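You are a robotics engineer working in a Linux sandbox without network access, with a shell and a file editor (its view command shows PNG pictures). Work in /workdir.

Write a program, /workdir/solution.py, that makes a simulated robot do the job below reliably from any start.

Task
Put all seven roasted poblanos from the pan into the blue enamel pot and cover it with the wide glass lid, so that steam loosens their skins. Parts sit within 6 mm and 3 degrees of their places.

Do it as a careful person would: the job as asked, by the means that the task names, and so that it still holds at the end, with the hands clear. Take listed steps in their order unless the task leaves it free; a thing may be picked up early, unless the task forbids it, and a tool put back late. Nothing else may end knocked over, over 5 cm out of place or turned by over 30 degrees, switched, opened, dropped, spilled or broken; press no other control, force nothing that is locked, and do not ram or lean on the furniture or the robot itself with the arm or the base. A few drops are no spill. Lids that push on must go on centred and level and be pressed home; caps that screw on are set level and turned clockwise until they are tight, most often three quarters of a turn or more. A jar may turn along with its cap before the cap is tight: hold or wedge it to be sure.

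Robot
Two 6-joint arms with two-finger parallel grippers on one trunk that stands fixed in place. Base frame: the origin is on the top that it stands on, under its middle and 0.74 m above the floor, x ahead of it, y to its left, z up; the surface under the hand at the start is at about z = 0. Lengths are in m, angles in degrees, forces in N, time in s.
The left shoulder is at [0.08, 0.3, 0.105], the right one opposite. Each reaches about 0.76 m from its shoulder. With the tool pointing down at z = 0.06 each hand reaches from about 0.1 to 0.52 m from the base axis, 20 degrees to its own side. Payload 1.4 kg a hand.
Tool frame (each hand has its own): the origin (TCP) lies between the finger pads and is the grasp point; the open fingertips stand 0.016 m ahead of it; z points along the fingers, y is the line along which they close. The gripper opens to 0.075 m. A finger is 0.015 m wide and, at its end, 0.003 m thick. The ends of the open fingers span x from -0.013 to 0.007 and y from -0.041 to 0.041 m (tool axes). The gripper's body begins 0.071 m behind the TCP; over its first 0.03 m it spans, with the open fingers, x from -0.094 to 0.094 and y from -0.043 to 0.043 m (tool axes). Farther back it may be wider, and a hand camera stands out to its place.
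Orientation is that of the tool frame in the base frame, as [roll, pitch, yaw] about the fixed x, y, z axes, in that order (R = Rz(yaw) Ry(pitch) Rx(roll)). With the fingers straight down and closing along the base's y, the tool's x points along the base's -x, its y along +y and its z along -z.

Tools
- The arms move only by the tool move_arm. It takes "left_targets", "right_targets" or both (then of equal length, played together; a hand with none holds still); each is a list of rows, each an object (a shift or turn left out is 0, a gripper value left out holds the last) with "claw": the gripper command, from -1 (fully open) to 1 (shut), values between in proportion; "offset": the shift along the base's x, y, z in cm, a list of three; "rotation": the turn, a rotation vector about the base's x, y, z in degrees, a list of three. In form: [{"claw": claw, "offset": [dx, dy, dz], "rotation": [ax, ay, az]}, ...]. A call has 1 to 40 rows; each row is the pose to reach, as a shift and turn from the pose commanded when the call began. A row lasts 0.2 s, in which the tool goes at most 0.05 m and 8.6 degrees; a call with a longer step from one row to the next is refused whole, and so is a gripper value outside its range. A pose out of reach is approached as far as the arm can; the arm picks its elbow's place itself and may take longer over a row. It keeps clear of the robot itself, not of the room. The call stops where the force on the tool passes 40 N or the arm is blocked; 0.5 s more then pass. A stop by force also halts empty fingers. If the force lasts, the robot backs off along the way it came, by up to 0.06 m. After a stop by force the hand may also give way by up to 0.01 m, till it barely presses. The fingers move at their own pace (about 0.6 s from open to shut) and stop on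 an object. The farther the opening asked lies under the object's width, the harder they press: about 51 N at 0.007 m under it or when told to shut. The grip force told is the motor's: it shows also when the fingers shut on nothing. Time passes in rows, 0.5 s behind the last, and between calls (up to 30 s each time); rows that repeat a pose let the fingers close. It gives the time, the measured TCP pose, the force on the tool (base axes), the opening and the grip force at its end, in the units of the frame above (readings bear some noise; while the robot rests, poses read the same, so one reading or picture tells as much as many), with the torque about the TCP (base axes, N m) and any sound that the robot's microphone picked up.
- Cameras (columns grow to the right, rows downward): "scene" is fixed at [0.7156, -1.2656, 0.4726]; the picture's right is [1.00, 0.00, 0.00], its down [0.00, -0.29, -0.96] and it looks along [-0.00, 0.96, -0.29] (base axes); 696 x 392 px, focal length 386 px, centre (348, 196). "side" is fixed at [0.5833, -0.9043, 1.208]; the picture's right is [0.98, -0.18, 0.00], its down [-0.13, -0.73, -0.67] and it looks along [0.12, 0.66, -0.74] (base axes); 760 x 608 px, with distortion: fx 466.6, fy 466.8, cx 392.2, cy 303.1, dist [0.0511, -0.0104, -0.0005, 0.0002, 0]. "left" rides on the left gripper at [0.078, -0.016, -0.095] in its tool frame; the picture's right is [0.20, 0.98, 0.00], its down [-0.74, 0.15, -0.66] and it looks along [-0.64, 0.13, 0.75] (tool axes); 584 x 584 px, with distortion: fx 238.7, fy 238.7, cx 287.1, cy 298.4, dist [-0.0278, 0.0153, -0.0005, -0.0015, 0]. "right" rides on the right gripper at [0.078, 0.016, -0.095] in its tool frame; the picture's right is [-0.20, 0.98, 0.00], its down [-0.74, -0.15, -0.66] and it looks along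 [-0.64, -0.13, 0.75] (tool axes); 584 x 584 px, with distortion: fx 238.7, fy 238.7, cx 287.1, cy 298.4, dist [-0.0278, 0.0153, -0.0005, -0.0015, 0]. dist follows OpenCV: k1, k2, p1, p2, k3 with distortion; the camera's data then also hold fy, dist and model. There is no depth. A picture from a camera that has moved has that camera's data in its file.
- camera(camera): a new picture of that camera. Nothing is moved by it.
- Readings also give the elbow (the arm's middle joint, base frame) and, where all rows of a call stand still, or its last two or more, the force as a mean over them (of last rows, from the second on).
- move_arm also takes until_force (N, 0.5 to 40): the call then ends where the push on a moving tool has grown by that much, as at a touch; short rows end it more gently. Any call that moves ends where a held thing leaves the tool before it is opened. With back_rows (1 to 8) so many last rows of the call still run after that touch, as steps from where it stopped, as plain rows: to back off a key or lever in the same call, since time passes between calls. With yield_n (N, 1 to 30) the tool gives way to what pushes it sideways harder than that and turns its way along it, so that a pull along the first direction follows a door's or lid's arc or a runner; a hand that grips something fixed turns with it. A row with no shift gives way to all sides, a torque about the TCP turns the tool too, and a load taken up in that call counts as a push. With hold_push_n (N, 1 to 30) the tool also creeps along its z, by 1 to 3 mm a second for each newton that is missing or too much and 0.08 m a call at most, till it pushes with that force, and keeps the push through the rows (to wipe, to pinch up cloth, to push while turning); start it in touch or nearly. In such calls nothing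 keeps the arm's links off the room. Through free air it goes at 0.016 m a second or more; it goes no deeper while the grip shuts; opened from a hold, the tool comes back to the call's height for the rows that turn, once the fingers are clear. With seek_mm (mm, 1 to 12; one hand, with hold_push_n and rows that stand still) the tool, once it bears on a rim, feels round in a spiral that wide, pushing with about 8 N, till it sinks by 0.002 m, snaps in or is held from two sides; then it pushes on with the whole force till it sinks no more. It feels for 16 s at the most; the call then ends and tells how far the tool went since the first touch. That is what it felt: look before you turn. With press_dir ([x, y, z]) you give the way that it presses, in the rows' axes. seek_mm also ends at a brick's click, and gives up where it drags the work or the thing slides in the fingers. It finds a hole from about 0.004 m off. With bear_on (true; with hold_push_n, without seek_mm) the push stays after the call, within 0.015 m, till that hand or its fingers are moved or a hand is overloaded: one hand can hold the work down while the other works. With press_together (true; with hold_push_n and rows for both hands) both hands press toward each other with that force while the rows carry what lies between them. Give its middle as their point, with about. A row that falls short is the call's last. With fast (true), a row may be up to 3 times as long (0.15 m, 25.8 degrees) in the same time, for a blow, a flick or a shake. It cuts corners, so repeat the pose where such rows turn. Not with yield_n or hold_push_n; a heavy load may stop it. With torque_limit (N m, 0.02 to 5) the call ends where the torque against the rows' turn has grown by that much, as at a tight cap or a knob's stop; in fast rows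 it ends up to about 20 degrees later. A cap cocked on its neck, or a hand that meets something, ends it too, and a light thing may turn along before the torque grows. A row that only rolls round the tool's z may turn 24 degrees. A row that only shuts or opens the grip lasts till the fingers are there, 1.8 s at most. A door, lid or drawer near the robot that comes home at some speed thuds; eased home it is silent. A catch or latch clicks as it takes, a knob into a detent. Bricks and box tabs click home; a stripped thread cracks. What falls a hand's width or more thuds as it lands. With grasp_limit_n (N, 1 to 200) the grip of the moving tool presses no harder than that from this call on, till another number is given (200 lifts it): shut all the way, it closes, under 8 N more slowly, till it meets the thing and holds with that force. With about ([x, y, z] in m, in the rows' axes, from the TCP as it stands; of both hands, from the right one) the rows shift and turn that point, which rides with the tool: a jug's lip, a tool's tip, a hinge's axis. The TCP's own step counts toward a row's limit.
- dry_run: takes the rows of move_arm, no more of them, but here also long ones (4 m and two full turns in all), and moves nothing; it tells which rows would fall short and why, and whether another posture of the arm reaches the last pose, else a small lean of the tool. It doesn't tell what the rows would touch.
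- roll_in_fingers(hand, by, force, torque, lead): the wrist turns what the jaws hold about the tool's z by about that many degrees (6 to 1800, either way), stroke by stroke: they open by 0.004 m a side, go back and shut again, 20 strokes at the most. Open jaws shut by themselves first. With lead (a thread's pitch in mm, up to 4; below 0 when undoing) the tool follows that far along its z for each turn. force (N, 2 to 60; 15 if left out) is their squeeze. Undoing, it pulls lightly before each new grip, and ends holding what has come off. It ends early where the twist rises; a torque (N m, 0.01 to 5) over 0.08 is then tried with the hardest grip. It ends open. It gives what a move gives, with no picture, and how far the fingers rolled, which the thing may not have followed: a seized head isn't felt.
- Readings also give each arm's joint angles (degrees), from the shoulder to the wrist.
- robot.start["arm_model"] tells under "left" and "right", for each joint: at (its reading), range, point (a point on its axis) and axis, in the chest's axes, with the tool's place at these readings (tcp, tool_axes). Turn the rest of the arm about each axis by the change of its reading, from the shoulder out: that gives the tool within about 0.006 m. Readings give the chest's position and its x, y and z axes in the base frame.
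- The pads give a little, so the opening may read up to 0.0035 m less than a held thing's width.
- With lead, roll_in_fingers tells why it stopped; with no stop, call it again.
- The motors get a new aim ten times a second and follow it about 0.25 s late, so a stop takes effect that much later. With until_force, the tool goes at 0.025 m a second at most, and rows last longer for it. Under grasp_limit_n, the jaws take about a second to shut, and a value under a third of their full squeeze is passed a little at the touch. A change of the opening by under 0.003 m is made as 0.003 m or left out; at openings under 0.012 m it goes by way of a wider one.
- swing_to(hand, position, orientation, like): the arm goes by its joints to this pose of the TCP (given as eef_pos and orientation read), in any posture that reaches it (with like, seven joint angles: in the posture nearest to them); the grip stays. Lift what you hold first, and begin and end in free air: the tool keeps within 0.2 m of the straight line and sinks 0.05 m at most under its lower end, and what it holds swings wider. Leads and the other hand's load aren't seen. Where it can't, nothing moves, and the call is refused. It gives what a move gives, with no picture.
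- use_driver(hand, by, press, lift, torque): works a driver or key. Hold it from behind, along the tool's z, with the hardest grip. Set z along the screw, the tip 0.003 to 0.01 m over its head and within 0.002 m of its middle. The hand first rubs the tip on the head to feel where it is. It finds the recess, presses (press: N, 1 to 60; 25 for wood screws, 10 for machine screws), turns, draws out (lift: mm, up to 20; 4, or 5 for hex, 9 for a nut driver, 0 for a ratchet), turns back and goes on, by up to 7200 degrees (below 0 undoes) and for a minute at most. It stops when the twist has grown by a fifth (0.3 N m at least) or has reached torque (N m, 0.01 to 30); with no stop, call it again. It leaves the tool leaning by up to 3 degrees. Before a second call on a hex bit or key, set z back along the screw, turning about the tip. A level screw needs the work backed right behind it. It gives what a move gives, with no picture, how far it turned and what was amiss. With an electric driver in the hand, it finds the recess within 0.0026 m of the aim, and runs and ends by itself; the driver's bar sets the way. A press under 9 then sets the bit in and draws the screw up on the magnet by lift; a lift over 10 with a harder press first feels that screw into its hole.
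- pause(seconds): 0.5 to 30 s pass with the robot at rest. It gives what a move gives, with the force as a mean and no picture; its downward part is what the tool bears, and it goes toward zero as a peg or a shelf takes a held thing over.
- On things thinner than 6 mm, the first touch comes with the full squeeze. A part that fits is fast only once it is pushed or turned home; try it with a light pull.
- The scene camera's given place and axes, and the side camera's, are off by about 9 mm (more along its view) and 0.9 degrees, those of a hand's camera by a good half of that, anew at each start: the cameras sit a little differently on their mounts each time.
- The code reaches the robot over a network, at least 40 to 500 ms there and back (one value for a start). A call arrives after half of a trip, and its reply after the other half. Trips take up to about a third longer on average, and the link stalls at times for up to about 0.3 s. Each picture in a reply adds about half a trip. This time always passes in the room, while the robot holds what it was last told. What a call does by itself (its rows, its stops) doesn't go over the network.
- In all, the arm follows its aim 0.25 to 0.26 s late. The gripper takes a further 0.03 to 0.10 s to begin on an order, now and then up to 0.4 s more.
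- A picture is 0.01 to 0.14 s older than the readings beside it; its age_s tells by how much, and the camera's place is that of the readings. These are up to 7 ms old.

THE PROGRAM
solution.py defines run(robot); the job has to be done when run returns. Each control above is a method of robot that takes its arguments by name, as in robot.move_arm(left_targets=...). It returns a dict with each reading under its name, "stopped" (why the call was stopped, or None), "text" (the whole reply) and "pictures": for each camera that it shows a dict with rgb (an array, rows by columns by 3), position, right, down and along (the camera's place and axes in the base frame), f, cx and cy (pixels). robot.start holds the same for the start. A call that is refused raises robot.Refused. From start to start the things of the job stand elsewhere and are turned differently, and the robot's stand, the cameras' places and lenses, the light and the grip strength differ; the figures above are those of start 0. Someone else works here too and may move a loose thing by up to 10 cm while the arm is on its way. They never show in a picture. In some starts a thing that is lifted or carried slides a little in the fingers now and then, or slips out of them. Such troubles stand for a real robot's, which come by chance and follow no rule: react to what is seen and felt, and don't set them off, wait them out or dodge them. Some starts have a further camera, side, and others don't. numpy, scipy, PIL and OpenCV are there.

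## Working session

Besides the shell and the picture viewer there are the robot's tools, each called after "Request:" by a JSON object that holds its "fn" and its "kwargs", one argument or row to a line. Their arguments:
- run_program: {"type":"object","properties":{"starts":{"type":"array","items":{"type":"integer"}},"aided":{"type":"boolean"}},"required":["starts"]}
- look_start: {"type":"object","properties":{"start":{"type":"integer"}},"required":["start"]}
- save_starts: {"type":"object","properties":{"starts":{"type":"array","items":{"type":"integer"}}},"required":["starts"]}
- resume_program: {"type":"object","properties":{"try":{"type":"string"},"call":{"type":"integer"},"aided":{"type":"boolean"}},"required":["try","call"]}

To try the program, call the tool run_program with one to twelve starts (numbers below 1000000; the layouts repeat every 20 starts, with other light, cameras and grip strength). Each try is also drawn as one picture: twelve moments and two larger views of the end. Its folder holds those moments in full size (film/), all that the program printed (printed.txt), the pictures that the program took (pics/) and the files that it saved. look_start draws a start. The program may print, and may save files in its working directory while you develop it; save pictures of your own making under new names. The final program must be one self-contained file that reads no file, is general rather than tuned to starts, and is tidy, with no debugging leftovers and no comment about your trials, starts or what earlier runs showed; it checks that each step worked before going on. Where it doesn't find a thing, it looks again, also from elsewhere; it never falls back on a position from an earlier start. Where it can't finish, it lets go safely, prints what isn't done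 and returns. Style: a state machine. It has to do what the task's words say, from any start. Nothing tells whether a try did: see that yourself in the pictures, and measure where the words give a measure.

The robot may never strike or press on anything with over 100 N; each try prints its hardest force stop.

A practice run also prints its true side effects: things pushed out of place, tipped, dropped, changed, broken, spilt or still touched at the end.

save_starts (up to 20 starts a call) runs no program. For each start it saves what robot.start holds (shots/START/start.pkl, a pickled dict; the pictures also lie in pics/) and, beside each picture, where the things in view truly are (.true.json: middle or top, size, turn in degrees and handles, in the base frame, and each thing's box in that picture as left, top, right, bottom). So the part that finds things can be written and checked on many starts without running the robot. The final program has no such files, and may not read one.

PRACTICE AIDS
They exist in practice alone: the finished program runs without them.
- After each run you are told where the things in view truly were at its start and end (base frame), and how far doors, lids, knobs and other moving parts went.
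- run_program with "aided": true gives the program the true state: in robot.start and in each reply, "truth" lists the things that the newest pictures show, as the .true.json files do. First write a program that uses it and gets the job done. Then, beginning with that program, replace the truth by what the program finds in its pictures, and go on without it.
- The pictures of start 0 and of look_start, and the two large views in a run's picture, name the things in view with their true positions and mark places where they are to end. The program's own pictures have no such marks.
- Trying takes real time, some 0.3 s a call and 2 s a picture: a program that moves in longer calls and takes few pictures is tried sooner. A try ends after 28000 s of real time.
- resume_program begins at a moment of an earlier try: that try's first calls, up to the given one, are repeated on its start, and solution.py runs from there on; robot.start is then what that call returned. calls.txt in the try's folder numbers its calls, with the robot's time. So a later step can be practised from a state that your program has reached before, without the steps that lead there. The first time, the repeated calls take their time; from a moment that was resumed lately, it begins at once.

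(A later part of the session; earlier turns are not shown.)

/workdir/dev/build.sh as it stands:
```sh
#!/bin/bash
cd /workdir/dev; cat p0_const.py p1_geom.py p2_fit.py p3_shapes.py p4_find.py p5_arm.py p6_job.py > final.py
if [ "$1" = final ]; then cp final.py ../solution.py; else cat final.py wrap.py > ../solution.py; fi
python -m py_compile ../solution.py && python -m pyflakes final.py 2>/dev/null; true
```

```bash
cd /workdir/dev; awk '/STATE find_lid/{f=1} f' ../runs/026_start110/dev.log | cut -c1-170 | head -40; ./build.sh final; cmp final.py ../solution.py && echo same; tail -5 ../solution.py
```

```text
STATE find_lid t 339.5 call 180 skewR [-3.1  0.5  0. ] 0.0009 w 0.0748 gf 0.0 in 7
   move l ok goal [0.211 0.347 0.26 ] err [-0.5 -2.6 -0.2] lean 32 roll -9 w 0.0751 F [0.9, 1.9, 3.3] call 181
   look 36 left
      fit_lid None
      fit_lid None
      fit_lid None
      fit_lid (array([ 0.3822,  0.3549, -0.0304,  0.033 ,  0.1049]), 0.93)
      fit_lid None
STATE take_lid t 341.4 call 182 skewR [-3.1  0.5  0. ] 0.0009 w 0.0748 gf 0.1 in 7
   move l ok goal [0.372 0.341 0.132] err [-0.3  2.  -1.5] lean 23 roll -0 w 0.0751 F [0.1, 0.9, 1.9] call 183
   look 37 left
      fit_lid (array([ 0.4077,  0.3634, -0.0074, -0.0164,  0.0062]), 0.94)
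   move l ok goal [0.369 0.361 0.139] err [ 0.8 -0.1  0. ] lean 23 roll -4 w 0.0751 F [0.0, 0.0, -1.4] call 185
   look 38 left
      fit_lid (array([ 0.4072,  0.3628, -0.0068, -0.016 , -0.0027]), 0.95)
   move l ok goal [0.391 0.362 0.084] err [-0.4  1.2 -0.7] lean 23 roll -4 w 0.0751 F [-0.5, 0.6, 1.9] call 187
   look 39 left
      fit_lid None
STATE find_lid t 349.0 call 188 skewR [-3.1  0.5  0. ] 0.0009 w 0.0748 gf 0.1 in 7
   move l ok goal [0.212 0.323 0.245] err [-1.4 -0.4  0.1] lean 34 roll -3 w 0.0751 F [1.2, 1.8, 2.4] call 189
   look 40 left
      fit_lid None
      fit_lid None
      fit_lid None
      fit_lid (array([ 0.4361,  0.2727, -0.0162,  0.0016,  0.0227]), 0.97)
      fit_lid None
      fit_lid None
STATE take_lid t 352.4 call 190 skewR [-3.1  0.5  0. ] 0.0009 w 0.0748 gf 0.0 in 7
   move l ok goal [0.397 0.277 0.131] err [2.8 0.3 4.8] lean 25 roll -1 w 0.0751 F [-1.0, 1.6, 1.6] call 191
   look 41 left
      fit_lid (array([ 0.4452,  0.2922, -0.0083, -0.0158, -0.0027]), 0.92)
   move l ok goal [0.401 0.298 0.135] err [-0.2 -0.4 -0.5] lean 26 roll -4 w 0.0751 F [-3.0, -0.9, -0.3] call 193
   look 42 left
      fit_lid (array([ 0.4438,  0.2931, -0.0075, -0.0145, -0.0077]), 0.9)
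   move l ok goal [0.426 0.296 0.082] err [-2.   0.  -1.7] lean 26 roll -4 w 0.0751 F [-1.5, 0.7, 1.7] call 195
   look 43 left
      fit_lid (array([ 0.4437,  0.2948, -0.0075, -0.014 , -0.0099]), 0.87)
   move l ok goal [0.443 0.296 0.047] err [-1.9 -0.1 -0.8] lean 27 roll -4 w 0.0751 F [0.9, 0.2, 1.9] call 197
   look 44 left
      fit_lid (array([ 0.442 ,  0.2971, -0.0074, -0.0118, -0.0084]), 0.67)
same
        return "find_lid" if self.pot_seen else "watch_pot"


def run(robot):
    Job(robot).run()
```

Request:
{"fn": "run_program", "kwargs": {
  "starts": [112,113,114,115,116,117,118,119,220,221,222,223],
  "aided": false
}}

```text
start 112: the program ran to its end; ended at 439 s after 213 calls; force stops 0; side effects: none; picture: runs/027_start112/film.png
truly, at the start (base frame, m): blue enamel pot middle [0.337, 0.084, 0.055], turned 169.0 degrees; roasted poblano middle [0.497, -0.194, 0.021], turned -154.0 degrees; roasted poblano middle [0.421, -0.181, 0.021], turned 14.0 degrees; roasted poblano middle [0.341, -0.198, 0.021], turned -157.0 degrees; roasted poblano middle [0.262, -0.2, 0.021], turned -167.0 degrees; roasted poblano middle [0.468, -0.322, 0.021], turned 29.0 degrees; roasted poblano middle [0.382, -0.339, 0.021], turned -168.0 degrees; roasted poblano middle [0.299, -0.326, 0.021], turned 24.0 degrees; wide glass lid middle [0.364, 0.423, 0.03], turned 94.0 degrees; roasting pan middle [0.382, -0.261, 0.007], turned 91.0 degrees; mill spindle middle [0.255, -0.498, 0.098], turned 90.0 degrees; spindle block middle [0.255, -0.52, 0.019], turned 90.0 degrees; crank washer middle [0.255, -0.548, 0.039], turned 90.0 degrees; clay dish middle [0.11, -0.505, 0.019], turned 90.0 degrees; nylon bush middle [0.195, -0.602, 0.012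], turned 90.0 degrees; wing nut middle [0.275, -0.65, 0.01], turned -170.0 degrees
truly, at the end (base frame, m): blue enamel pot middle [0.338, 0.083, 0.055], turned 168.0 degrees; roasted poblano middle [0.285, 0.029, 0.033], turned -51.0 degrees; roasted poblano middle [0.351, 0.027, 0.021], turned 142.0 degrees; roasted poblano middle [0.379, 0.104, 0.021], turned -59.0 degrees; roasted poblano middle [0.431, 0.072, 0.021], turned 170.0 degrees; roasted poblano middle [0.303, 0.159, 0.021], turned 124.0 degrees; roasted poblano middle [0.367, 0.152, 0.021], turned -46.0 degrees; roasted poblano middle [0.281, 0.07, 0.021], turned 85.0 degrees; wide glass lid middle [0.338, 0.084, 0.132], turned 33.0 degrees; roasting pan middle [0.382, -0.261, 0.007], turned 91.0 degrees; mill spindle middle [0.255, -0.498, 0.098], turned 90.0 degrees

start 113: the program ran to its end; ended at 406 s after 213 calls; force stops 0; side effects: none; picture: runs/027_start113/film.png
truly, at the start (base frame, m): blue enamel pot middle [0.356, -0.024, 0.055], turned 174.0 degrees; roasted poblano middle [0.537, -0.286, 0.021], turned -156.0 degrees; roasted poblano middle [0.461, -0.27, 0.021], turned 13.0 degrees; roasted poblano middle [0.381, -0.286, 0.021], turned -159.0 degrees; roasted poblano middle [0.301, -0.285, 0.021], turned -169.0 degrees; roasted poblano middle [0.505, -0.412, 0.021], turned 28.0 degrees; roasted poblano middle [0.418, -0.427, 0.021], turned -170.0 degrees; roasted poblano middle [0.335, -0.412, 0.021], turned 23.0 degrees; wide glass lid middle [0.418, 0.321, 0.03], turned 95.0 degrees; mill spindle middle [0.305, -0.598, 0.098], turned 90.0 degrees; clay dish middle [0.16, -0.605, 0.019], turned 90.0 degrees; spindle block middle [0.305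, -0.62, 0.019], turned 90.0 degrees; crank washer middle [0.305, -0.648, 0.039], turned 90.0 degrees; nylon bush middle [0.245, -0.702, 0.012], turned 90.0 degrees; bearing bridge middle [0.05, -0.69, 0.007], turned 90.0 degrees; feed worm middle [0.255, -0.765, 0.017], turned 90.0 degrees
truly, at the end (base frame, m): blue enamel pot middle [0.356, -0.024, 0.055], turned 174.0 degrees; roasted poblano middle [0.422, -0.006, 0.033], turned 131.0 degrees; roasted poblano middle [0.396, -0.083, 0.021], turned 7.0 degrees; roasted poblano middle [0.358, 0.009, 0.021], turned -157.0 degrees; roasted poblano middle [0.282, -0.005, 0.021], turned -127.0 degrees; roasted poblano middle [0.303, -0.075, 0.021], turned -72.0 degrees; roasted poblano middle [0.345, 0.051, 0.021], turned 103.0 degrees; roasted poblano middle [0.446, 0.032, 0.025], turned -139.0 degrees; wide glass lid middle [0.355, -0.023, 0.132], turned 57.0 degrees; roasting pan middle [0.42, -0.35, 0.007], turned 90.0 degrees; mill spindle middle [0.305, -0.598, 0.098], turned 90.0 degrees

start 114: the program ran to its end; ended at 370 s after 206 calls; force stops 0; side effects: none; picture: runs/027_start114/film.png
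truly, at the start (base frame, m): blue enamel pot middle [0.35, 0.08, 0.055], turned 165.0 degrees; roasted poblano middle [0.497, -0.205, 0.021], turned -158.0 degrees; roasted poblano middle [0.422, -0.186, 0.021], turned 10.0 degrees; roasted poblano middle [0.341, -0.197, 0.021], turned -161.0 degrees; roasted poblano middle [0.262, -0.193, 0.021], turned -171.0 degrees; roasted poblano middle [0.459, -0.33, 0.021], turned 25.0 degrees; roasted poblano middle [0.372, -0.341, 0.021], turned -172.0 degrees; roasted poblano middle [0.29, -0.321, 0.021], turned 20.0 degrees; wide glass lid middle [0.401, 0.422, 0.03], turned 86.0 degrees; roasting pan middle [0.377, -0.263, 0.007], turned 87.0 degrees; mill spindle middle [0.255, -0.498, 0.098], turned 90.0 degrees; spindle block middle [0.255, -0.52, 0.019], turned 90.0 degrees; clay dish middle [0.11, -0.505, 0.019], turned 90.0 degrees; nylon bush middle [0.195, -0.602, 0.012], turned 90.0 degrees; feed worm middle [0.205, -0.665, 0.017], turned 90.0 degrees; corn husk tamale middle [0.301, 0.152, -0.284], turned 90.0 degrees
truly, at the end (base frame, m): blue enamel pot middle [0.35, 0.08, 0.055], turned 165.0 degrees; roasted poblano middle [0.324, 0.182, 0.021], turned -87.0 degrees; roasted poblano middle [0.414, 0.074, 0.021], turned 79.0 degrees; roasted poblano middle [0.293, 0.051, 0.021], turned -58.0 degrees; roasted poblano middle [0.279, 0.094, 0.034], turned -51.0 degrees; roasted poblano middle [0.384, 0.138, 0.021], turned -31.0 degrees; roasted poblano middle [0.31, 0.123, 0.026], turned -88.0 degrees; roasted poblano middle [0.353, 0.013, 0.021], turned -28.0 degrees; wide glass lid middle [0.349, 0.079, 0.132], turned 30.0 degrees; roasting pan middle [0.377, -0.263, 0.007], turned 87.0 degrees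; mill spindle middle [0.255, -0.498, 0.098], turned 90.0 degrees

start 115: the program ran to its end; ended at 455 s after 209 calls; force stops 0; side effects: none; picture: runs/027_start115/film.png
truly, at the start (base frame, m): blue enamel pot middle [0.302, 0.087, 0.055], turned 171.0 degrees; roasted poblano middle [0.487, -0.202, 0.021], turned -156.0 degrees; roasted poblano middle [0.411, -0.186, 0.021], turned 12.0 degrees; roasted poblano middle [0.331, -0.2, 0.021], turned -159.0 degrees; roasted poblano middle [0.251, -0.198, 0.021], turned -169.0 degrees; roasted poblano middle [0.453, -0.328, 0.021], turned 27.0 degrees; roasted poblano middle [0.366, -0.342, 0.021], turned -170.0 degrees; roasted poblano middle [0.283, -0.325, 0.021], turned 22.0 degrees; wide glass lid middle [0.42, 0.43, 0.03], turned -2.0 degrees; roasting pan middle [0.369, -0.265, 0.007], turned 89.0 degrees; mill spindle middle [0.255, -0.498, 0.098], turned 90.0 degrees; spindle block middle [0.255, -0.52, 0.019], turned 90.0 degrees; clay dish middle [0.11, -0.505, 0.019], turned 90.0 degrees; nylon bush middle [0.195, -0.602, 0.012], turned 90.0 degrees; wing nut middle [0.275, -0.65, 0.01], turned -170.0 degrees; feed worm middle [0.205, -0.665, 0.017], turned 90.0 degrees
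truly, at the end (base frame, m): blue enamel pot middle [0.304, 0.088, 0.055], turned 170.0 degrees; roasted poblano middle [0.399, 0.102, 0.021], turned 39.0 degrees; roasted poblano middle [0.369, 0.043, 0.021], turned 20.0 degrees; roasted poblano middle [0.237, 0.088, 0.021], turned -115.0 degrees; roasted poblano middle [0.269, 0.121, 0.032], turned 57.0 degrees; roasted poblano middle [0.3, 0.171, 0.021], turned 137.0 degrees; roasted poblano middle [0.339, 0.131, 0.021], turned -1.0 degrees; roasted poblano middle [0.284, 0.032, 0.021], turned 126.0 degrees; wide glass lid middle [0.305, 0.088, 0.132], turned -62.0 degrees; roasting pan middle [0.369, -0.264, 0.007], turned 89.0 degrees; mill spindle middle [0.255, -0.498, 0.098], turned 90.0 degrees

start 116: the program ran to its end; ended at 371 s after 213 calls; force stops 0; side effects: none; picture: runs/027_start116/film.png
truly, at the start (base frame, m): blue enamel pot middle [0.258, -0.005, 0.055], turned 175.0 degrees; roasted poblano middle [0.492, -0.279, 0.021], turned -154.0 degrees; roasted poblano middle [0.415, -0.265, 0.021], turned 14.0 degrees; roasted poblano middle [0.336, -0.282, 0.021], turned -157.0 degrees; roasted poblano middle [0.256, -0.284, 0.021], turned -167.0 degrees; roasted poblano middle [0.463, -0.406, 0.021], turned 29.0 degrees; roasted poblano middle [0.376, -0.423, 0.021], turned -168.0 degrees; roasted poblano middle [0.293, -0.41, 0.021], turned 24.0 degrees; wide glass lid middle [0.365, 0.323, 0.03], turned 95.0 degrees; roasting pan middle [0.377, -0.346, 0.007], turned 91.0 degrees; mill spindle middle [0.255, -0.598, 0.098], turned 90.0 degrees; spindle block middle [0.255, -0.62, 0.019], turned 90.0 degrees; crank washer middle [0.255, -0.648, 0.039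], turned 90.0 degrees; slotted divider middle [0.319, 0.27, -0.31], turned 90.0 degrees; clay dish middle [0.11, -0.605, 0.019], turned 90.0 degrees
truly, at the end (base frame, m): blue enamel pot middle [0.258, -0.005, 0.055], turned 175.0 degrees; roasted poblano middle [0.228, 0.065, 0.027], turned -104.0 degrees; roasted poblano middle [0.29, 0.001, 0.021], turned 57.0 degrees; roasted poblano middle [0.193, 0.002, 0.021], turned -59.0 degrees; roasted poblano middle [0.298, 0.067, 0.021], turned -126.0 degrees; roasted poblano middle [0.263, -0.066, 0.021], turned 145.0 degrees; roasted poblano middle [0.347, -0.026, 0.026], turned -155.0 degrees; roasted poblano middle [0.185, 0.038, 0.046], turned -20.0 degrees; wide glass lid middle [0.257, -0.004, 0.132], turned 33.0 degrees; roasting pan middle [0.377, -0.346, 0.007], turned 91.0 degrees; mill spindle middle [0.255, -0.598, 0.098], turned 90.0 degrees

start 117: the program ran to its end; ended at 432 s after 207 calls; force stops 0; side effects: none; picture: runs/027_start117/film.png
truly, at the start (base frame, m): blue enamel pot middle [0.4, 0.13, 0.055], turned 165.0 degrees; roasted poblano middle [0.55, -0.155, 0.021], turned -159.0 degrees; roasted poblano middle [0.475, -0.135, 0.021], turned 9.0 degrees; roasted poblano middle [0.394, -0.145, 0.021], turned -162.0 degrees; roasted poblano middle [0.315, -0.14, 0.021], turned -172.0 degrees; roasted poblano middle [0.51, -0.279, 0.021], turned 24.0 degrees; roasted poblano middle [0.423, -0.289, 0.021], turned -173.0 degrees; roasted poblano middle [0.341, -0.269, 0.021], turned 19.0 degrees; wide glass lid middle [0.477, 0.489, 0.03], turned 0.0 degrees; roasting pan middle [0.43, -0.212, 0.007], turned 86.0 degrees; mill spindle middle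 [0.305, -0.448, 0.098], turned 90.0 degrees; spindle block middle [0.305, -0.47, 0.019], turned 90.0 degrees; crank washer middle [0.305, -0.498, 0.039], turned 90.0 degrees; clay dish middle [0.16, -0.455, 0.019], turned 90.0 degrees; nylon bush middle [0.245, -0.552, 0.012], turned 90.0 degrees; wing nut middle [0.325, -0.6, 0.01], turned -170.0 degrees
truly, at the end (base frame, m): blue enamel pot middle [0.4, 0.13, 0.055], turned 165.0 degrees; roasted poblano middle [0.427, 0.213, 0.036], turned -59.0 degrees; roasted poblano middle [0.374, 0.194, 0.025], turned 9.0 degrees; roasted poblano middle [0.416, 0.072, 0.021], turned 173.0 degrees; roasted poblano middle [0.359, 0.094, 0.021], turned 123.0 degrees; roasted poblano middle [0.463, 0.13, 0.021], turned -108.0 degrees; roasted poblano middle [0.45, 0.186, 0.021], turned -71.0 degrees; roasted poblano middle [0.35, 0.154, 0.021], turned 65.0 degrees; wide glass lid middle [0.399, 0.13, 0.132], turned -50.0 degrees; roasting pan middle [0.43, -0.212, 0.007], turned 86.0 degrees; mill spindle middle [0.305, -0.448, 0.098], turned 90.0 degrees

start 118: the program ran to its end; ended at 399 s after 218 calls; force stops 0; side effects: none; picture: runs/027_start118/film.png
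truly, at the start (base frame, m): blue enamel pot middle [0.38, 0.135, 0.055], turned 168.0 degrees; roasted poblano middle [0.558, -0.145, 0.021], turned -155.0 degrees; roasted poblano middle [0.481, -0.13, 0.021], turned 13.0 degrees; roasted poblano middle [0.401, -0.146, 0.021], turned -158.0 degrees; roasted poblano middle [0.322, -0.146, 0.021], turned -168.0 degrees; roasted poblano middle [0.526, -0.272, 0.021], turned 28.0 degrees; roasted poblano middle [0.44, -0.288, 0.021], turned -169.0 degrees; roasted poblano middle [0.357, -0.273, 0.021], turned 23.0 degrees; wide glass lid middle [0.425, 0.461, 0.03], turned 90.0 degrees; roasting pan middle [0.441, -0.21, 0.007], turned 90.0 degrees; mill spindle middle [0.305, -0.448, 0.098], turned 90.0 degrees; spindle block middle [0.305, -0.47, 0.019], turned 90.0 degrees; crank washer middle [0.305, -0.498, 0.039], turned 90.0 degrees; clay dish middle [0.16, -0.455, 0.019], turned 90.0 degrees; nylon bush middle [0.245, -0.552, 0.012], turned 90.0 degrees; wing nut middle [0.325, -0.6, 0.01], turned -170.0 degrees
truly, at the end (base frame, m): blue enamel pot middle [0.38, 0.135, 0.055], turned 168.0 degrees; roasted poblano middle [0.347, 0.095, 0.04], turned 7.0 degrees; roasted poblano middle [0.288, 0.094, 0.025], turned -5.0 degrees; roasted poblano middle [0.377, 0.066, 0.021], turned -29.0 degrees; roasted poblano middle [0.435, 0.126, 0.021], turned -115.0 degrees; roasted poblano middle [0.346, 0.145, 0.021], turned -140.0 degrees; roasted poblano middle [0.382, 0.214, 0.021], turned 4.0 degrees; roasted poblano middle [0.467, 0.182, 0.021], turned 50.0 degrees; wide glass lid middle [0.38, 0.136, 0.132], turned 34.0 degrees; roasting pan middle [0.441, -0.21, 0.007], turned 90.0 degrees; mill spindle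 middle [0.305, -0.448, 0.098], turned 90.0 degrees

start 119: the program ran to its end; ended at 378 s after 210 calls; force stops 0; side effects: none; picture: runs/027_start119/film.png
truly, at the start (base frame, m): blue enamel pot middle [0.388, 0.134, 0.055], turned -174.0 degrees; roasted poblano middle [0.541, -0.137, 0.021], turned -153.0 degrees; roasted poblano middle [0.464, -0.125, 0.021], turned 15.0 degrees; roasted poblano middle [0.385, -0.144, 0.021], turned -156.0 degrees; roasted poblano middle [0.306, -0.148, 0.021], turned -166.0 degrees; roasted poblano middle [0.515, -0.265, 0.021], turned 30.0 degrees; roasted poblano middle [0.429, -0.284, 0.021], turned -167.0 degrees; roasted poblano middle [0.345, -0.273, 0.021], turned 25.0 degrees; wide glass lid middle [0.428, 0.488, 0.03], turned -163.0 degrees; roasting pan middle [0.427, -0.207, 0.007], turned 93.0 degrees; mill spindle middle [0.305, -0.448, 0.098], turned 90.0 degrees; spindle block middle [0.305, -0.47, 0.019], turned 90.0 degrees; crank washer middle [0.305, -0.498, 0.039], turned 90.0 degrees; clay dish middle [0.16, -0.455, 0.019], turned 90.0 degrees; nylon bush middle [0.245, -0.552, 0.012], turned 90.0 degrees; wing nut middle [0.325, -0.6, 0.01], turned -170.0 degrees
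truly, at the end (base frame, m): blue enamel pot middle [0.388, 0.134, 0.055], turned -174.0 degrees; roasted poblano middle [0.329, 0.087, 0.024], turned 5.0 degrees; roasted poblano middle [0.337, 0.195, 0.031], turned -18.0 degrees; roasted poblano middle [0.336, 0.136, 0.021], turned 84.0 degrees; roasted poblano middle [0.473, 0.125, 0.027], turned 126.0 degrees; roasted poblano middle [0.403, 0.075, 0.021], turned -34.0 degrees; roasted poblano middle [0.395, 0.156, 0.021], turned -100.0 degrees; roasted poblano middle [0.432, 0.207, 0.021], turned -74.0 degrees; wide glass lid middle [0.386, 0.133, 0.132], turned 143.0 degrees; roasting pan middle [0.427, -0.207, 0.007], turned 93.0 degrees; mill spindle middle [0.305, -0.448, 0.098], turned 90.0 degrees

start 220: the program ran to its end; ended at 391 s after 220 calls; force stops 0; side effects: none; picture: runs/027_start220/film.png
truly, at the start (base frame, m): blue enamel pot middle [0.348, -0.022, 0.055], turned 166.0 degrees; roasted poblano middle [0.492, -0.303, 0.021], turned -157.0 degrees; roasted poblano middle [0.416, -0.286, 0.021], turned 11.0 degrees; roasted poblano middle [0.336, -0.298, 0.021], turned -160.0 degrees; roasted poblano middle [0.257, -0.295, 0.021], turned -170.0 degrees; roasted poblano middle [0.456, -0.429, 0.021], turned 26.0 degrees; roasted poblano middle [0.369, -0.441, 0.021], turned -171.0 degrees; roasted poblano middle [0.286, -0.423, 0.021], turned 21.0 degrees; wide glass lid middle [0.373, 0.321, 0.03], turned 94.0 degrees; mill spindle middle [0.255, -0.598, 0.098], turned 90.0 degrees; spindle block middle [0.255, -0.62, 0.019], turned 90.0 degrees; crank washer middle [0.255, -0.648, 0.039], turned 90.0 degrees; clay dish middle [0.11, -0.605, 0.019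], turned 90.0 degrees; nylon bush middle [0.195, -0.702, 0.012], turned 90.0 degrees; roasting pan middle [0.373, -0.364, 0.007], turned 88.0 degrees; wing nut middle [0.275, -0.75, 0.01], turned -170.0 degrees
truly, at the end (base frame, m): blue enamel pot middle [0.348, -0.022, 0.055], turned 166.0 degrees; roasted poblano middle [0.404, 0.041, 0.021], turned -127.0 degrees; roasted poblano middle [0.343, 0.039, 0.021], turned 95.0 degrees; roasted poblano middle [0.334, -0.045, 0.021], turned 58.0 degrees; roasted poblano middle [0.28, -0.007, 0.032], turned -8.0 degrees; roasted poblano middle [0.371, -0.101, 0.032], turned 119.0 degrees; roasted poblano middle [0.298, -0.081, 0.021], turned -110.0 degrees; roasted poblano middle [0.406, -0.04, 0.021], turned -149.0 degrees; wide glass lid middle [0.346, -0.02, 0.132], turned 43.0 degrees; roasting pan middle [0.374, -0.364, 0.007], turned 88.0 degrees; mill spindle middle [0.255, -0.598, 0.098], turned 90.0 degrees

start 221: the program ran to its end; ended at 356 s after 211 calls; force stops 0; side effects: none; picture: runs/027_start221/film.png
truly, at the start (base frame, m): blue enamel pot middle [0.4, 0.13, 0.055], turned 165.0 degrees; roasted poblano middle [0.536, -0.136, 0.021], turned -155.0 degrees; roasted poblano middle [0.459, -0.121, 0.021], turned 13.0 degrees; roasted poblano middle [0.379, -0.136, 0.021], turned -158.0 degrees; roasted poblano middle [0.3, -0.136, 0.021], turned -168.0 degrees; roasted poblano middle [0.504, -0.262, 0.021], turned 28.0 degrees; roasted poblano middle [0.417, -0.278, 0.021], turned -169.0 degrees; roasted poblano middle [0.334, -0.263, 0.021], turned 23.0 degrees; wide glass lid middle [0.427, 0.466, 0.03], turned 90.0 degrees; roasting pan middle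 [0.419, -0.2, 0.007], turned 90.0 degrees; mill spindle middle [0.305, -0.448, 0.098], turned 90.0 degrees; spindle block middle [0.305, -0.47, 0.019], turned 90.0 degrees; crank washer middle [0.305, -0.498, 0.039], turned 90.0 degrees; clay dish middle [0.16, -0.455, 0.019], turned 90.0 degrees; nylon bush middle [0.245, -0.552, 0.012], turned 90.0 degrees; wing nut middle [0.325, -0.6, 0.01], turned -170.0 degrees
truly, at the end (base frame, m): blue enamel pot middle [0.4, 0.13, 0.055], turned 165.0 degrees; roasted poblano middle [0.477, 0.096, 0.03], turned 124.0 degrees; roasted poblano middle [0.37, 0.233, 0.025], turned -64.0 degrees; roasted poblano middle [0.418, 0.156, 0.021], turned 154.0 degrees; roasted poblano middle [0.326, 0.118, 0.033], turned 21.0 degrees; roasted poblano middle [0.402, 0.069, 0.021], turned 160.0 degrees; roasted poblano middle [0.363, 0.136, 0.021], turned -107.0 degrees; roasted poblano middle [0.469, 0.196, 0.021], turned -97.0 degrees; wide glass lid middle [0.399, 0.129, 0.132], turned 39.0 degrees; roasting pan middle [0.419, -0.2, 0.007], turned 90.0 degrees; mill spindle middle [0.305, -0.448, 0.098], turned 90.0 degrees

start 222: the program ran to its end; ended at 407 s after 207 calls; force stops 0; side effects: none; picture: runs/027_start222/film.png
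truly, at the start (base frame, m): blue enamel pot middle [0.35, -0.02, 0.055], turned 165.0 degrees; roasted poblano middle [0.492, -0.3, 0.021], turned -157.0 degrees; roasted poblano middle [0.416, -0.282, 0.021], turned 11.0 degrees; roasted poblano middle [0.336, -0.295, 0.021], turned -160.0 degrees; roasted poblano middle [0.257, -0.293, 0.021], turned -170.0 degrees; roasted poblano middle [0.456, -0.425, 0.021], turned 26.0 degrees; roasted poblano middle [0.369, -0.438, 0.021], turned -171.0 degrees; roasted poblano middle [0.287, -0.42, 0.021], turned 21.0 degrees; wide glass lid middle [0.37, 0.327, 0.03], turned 90.0 degrees; roasting pan middle [0.374, -0.361, 0.007], turned 88.0 degrees; mill spindle middle [0.255, -0.598, 0.098], turned 90.0 degrees; spindle block middle [0.255, -0.62, 0.019], turned 90.0 degrees; slotted divider middle [0.319, 0.27, -0.31], turned 90.0 degrees; slotted divider middle [0.283, 0.27, -0.31], turned 90.0 degrees; clay dish middle [0.11, -0.605, 0.019], turned 90.0 degrees; corn husk tamale middle [0.301, -0.152, -0.284], turned 90.0 degrees
truly, at the end (base frame, m): blue enamel pot middle [0.35, -0.02, 0.055], turned 165.0 degrees; roasted poblano middle [0.435, -0.065, 0.021], turned 175.0 degrees; roasted poblano middle [0.377, -0.014, 0.021], turned 74.0 degrees; roasted poblano middle [0.276, -0.03, 0.021], turned -116.0 degrees; roasted poblano middle [0.308, 0.031, 0.021], turned 121.0 degrees; roasted poblano middle [0.413, 0.022, 0.021], turned -114.0 degrees; roasted poblano middle [0.339, -0.091, 0.021], turned -38.0 degrees; roasted poblano middle [0.379, 0.077, 0.021], turned 105.0 degrees; wide glass lid middle [0.348, -0.019, 0.132], turned 35.0 degrees; roasting pan middle [0.374, -0.361, 0.007], turned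 88.0 degrees; mill spindle middle [0.255, -0.598, 0.098], turned 90.0 degrees

start 223: the program ran to its end; ended at 385 s after 203 calls; force stops 0; side effects: none; picture: runs/027_start223/film.png
truly, at the start (base frame, m): blue enamel pot middle [0.286, 0.088, 0.055], turned 180.0 degrees; roasted poblano middle [0.452, -0.197, 0.021], turned -156.0 degrees; roasted poblano middle [0.376, -0.182, 0.021], turned 13.0 degrees; roasted poblano middle [0.296, -0.197, 0.021], turned -159.0 degrees; roasted poblano middle [0.216, -0.197, 0.021], turned -169.0 degrees; roasted poblano middle [0.42, -0.323, 0.021], turned 28.0 degrees; roasted poblano middle [0.333, -0.339, 0.021], turned -170.0 degrees; roasted poblano middle [0.251, -0.323, 0.021], turned 23.0 degrees; wide glass lid middle [0.331, 0.428, 0.03], turned 86.0 degrees; roasting pan middle [0.335, -0.261, 0.007], turned 90.0 degrees; mill spindle middle [0.205, -0.498, 0.098], turned 90.0 degrees; spindle block middle [0.205, -0.52, 0.019], turned 90.0 degrees; crank washer middle [0.205, -0.548, 0.039], turned 90.0 degrees; wing nut middle [0.225, -0.65, 0.01], turned -170.0 degrees; clay dish middle [0.06, -0.505, 0.019], turned 90.0 degrees; nylon bush middle [0.145, -0.602, 0.012], turned 90.0 degrees
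truly, at the end (base frame, m): blue enamel pot middle [0.286, 0.088, 0.055], turned 180.0 degrees; roasted poblano middle [0.218, 0.065, 0.021], turned -152.0 degrees; roasted poblano middle [0.261, 0.127, 0.021], turned 67.0 degrees; roasted poblano middle [0.277, 0.068, 0.021], turned -122.0 degrees; roasted poblano middle [0.294, 0.008, 0.026], turned 78.0 degrees; roasted poblano middle [0.323, 0.142, 0.021], turned 75.0 degrees; roasted poblano middle [0.356, 0.066, 0.021], turned 38.0 degrees; roasted poblano middle [0.283, 0.201, 0.025], turned -93.0 degrees; wide glass lid middle [0.285, 0.088, 0.132], turned 19.0 degrees; roasting pan middle [0.335, -0.261, 0.007], turned 90.0 degrees; mill spindle middle [0.205, -0.498, 0.098], turned 90.0 degrees
```

```bash
cd /workdir/runs; head -c 900 027_start112/calls.txt; echo; for r in 027*; do echo $r $(wc -c < $r/printed.txt) $(grep -ci "stop\|thud\|left the tool\|refus" $r/calls.txt); done; ls 027_start116/pics | tail -5; ls 027_start116/pics | wc -l
```

```text
1 2.3 s move_arm
2 4.6 s move_arm
3 7.3 s move_arm
4 7.7 s camera
5 11.2 s move_arm
6 11.6 s camera
7 13.5 s move_arm
8 13.9 s camera
9 20.8 s move_arm
10 21.1 s camera
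11 25.7 s move_arm
12 26.0 s camera
13 28.2 s move_arm
14 28.6 s camera
15 30.9 s move_arm
16 32.6 s move_arm
17 34.4 s move_arm
18 36.3 s move_arm
19 38.0 s move_arm
20 39.7 s move_arm
21 41.3 s move_arm
22 43.0 s move_arm
23 44.6 s move_arm
24 47.9 s move_arm
25 49.6 s move_arm
26 51.6 s move_arm
27 57.0 s move_arm
28 57.4 s camera
29 64.9 s move_arm
30 66.8 s move_arm
31 69.5 s move_arm
32 71.7 s move_arm
33 72.1 s camera
34 77.8 s move_arm
35 78.2 s camera
36 80.5 s move_arm
37 80.9 s camera
38 83.1 s move_arm
39 84.9 s move_arm
40 86.6 s move_arm
41 88.3 s move_arm
42 89.9 s move_arm
43 91.6 s move_arm
44 93.2 s move_arm
45 94.9 s move_arm
46 96.5 s move_arm
47 99.8 s move_arm
48 101.4 s move_arm
49 103.5 s move_arm

027_start112 0 0
027_start113 0 0
027_start114 0 0
027_start115 0 0
027_start116 0 0
027_start117 0 0
027_start118 0 0
027_start119 0 0
027_start220 0 0
027_start221 0 0
027_start222 0 0
027_start223 0 0
244_right.png
246_right.json
246_right.png
251_right.json
251_right.png
102
```

View /workdir/runs/027_start116/film.png

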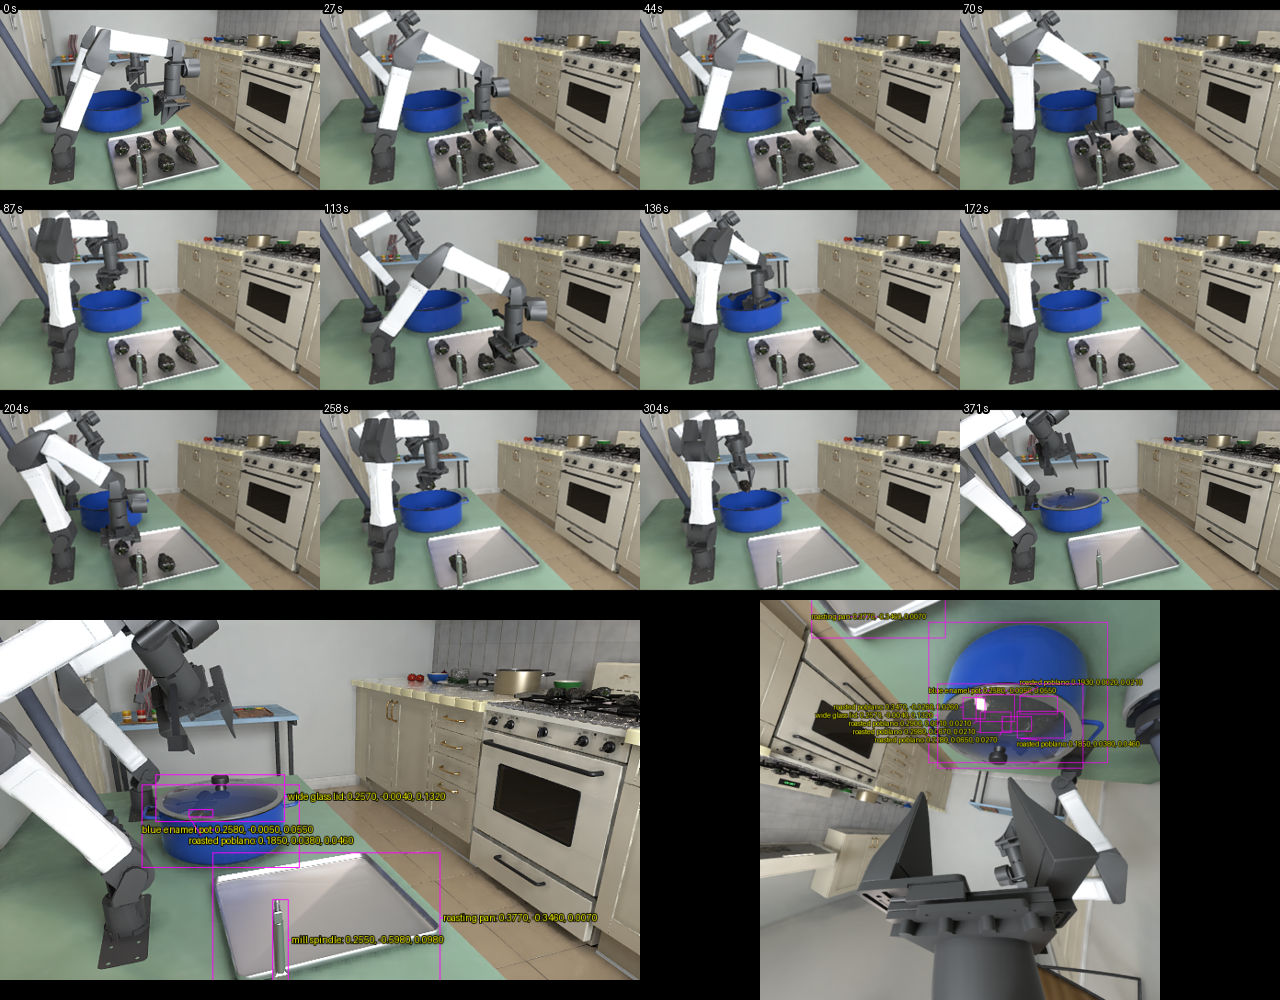

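```bash
cd /workdir/dev; cp ../solution.py final_v1.txt; ./build.sh
```

```text
(no output)
```

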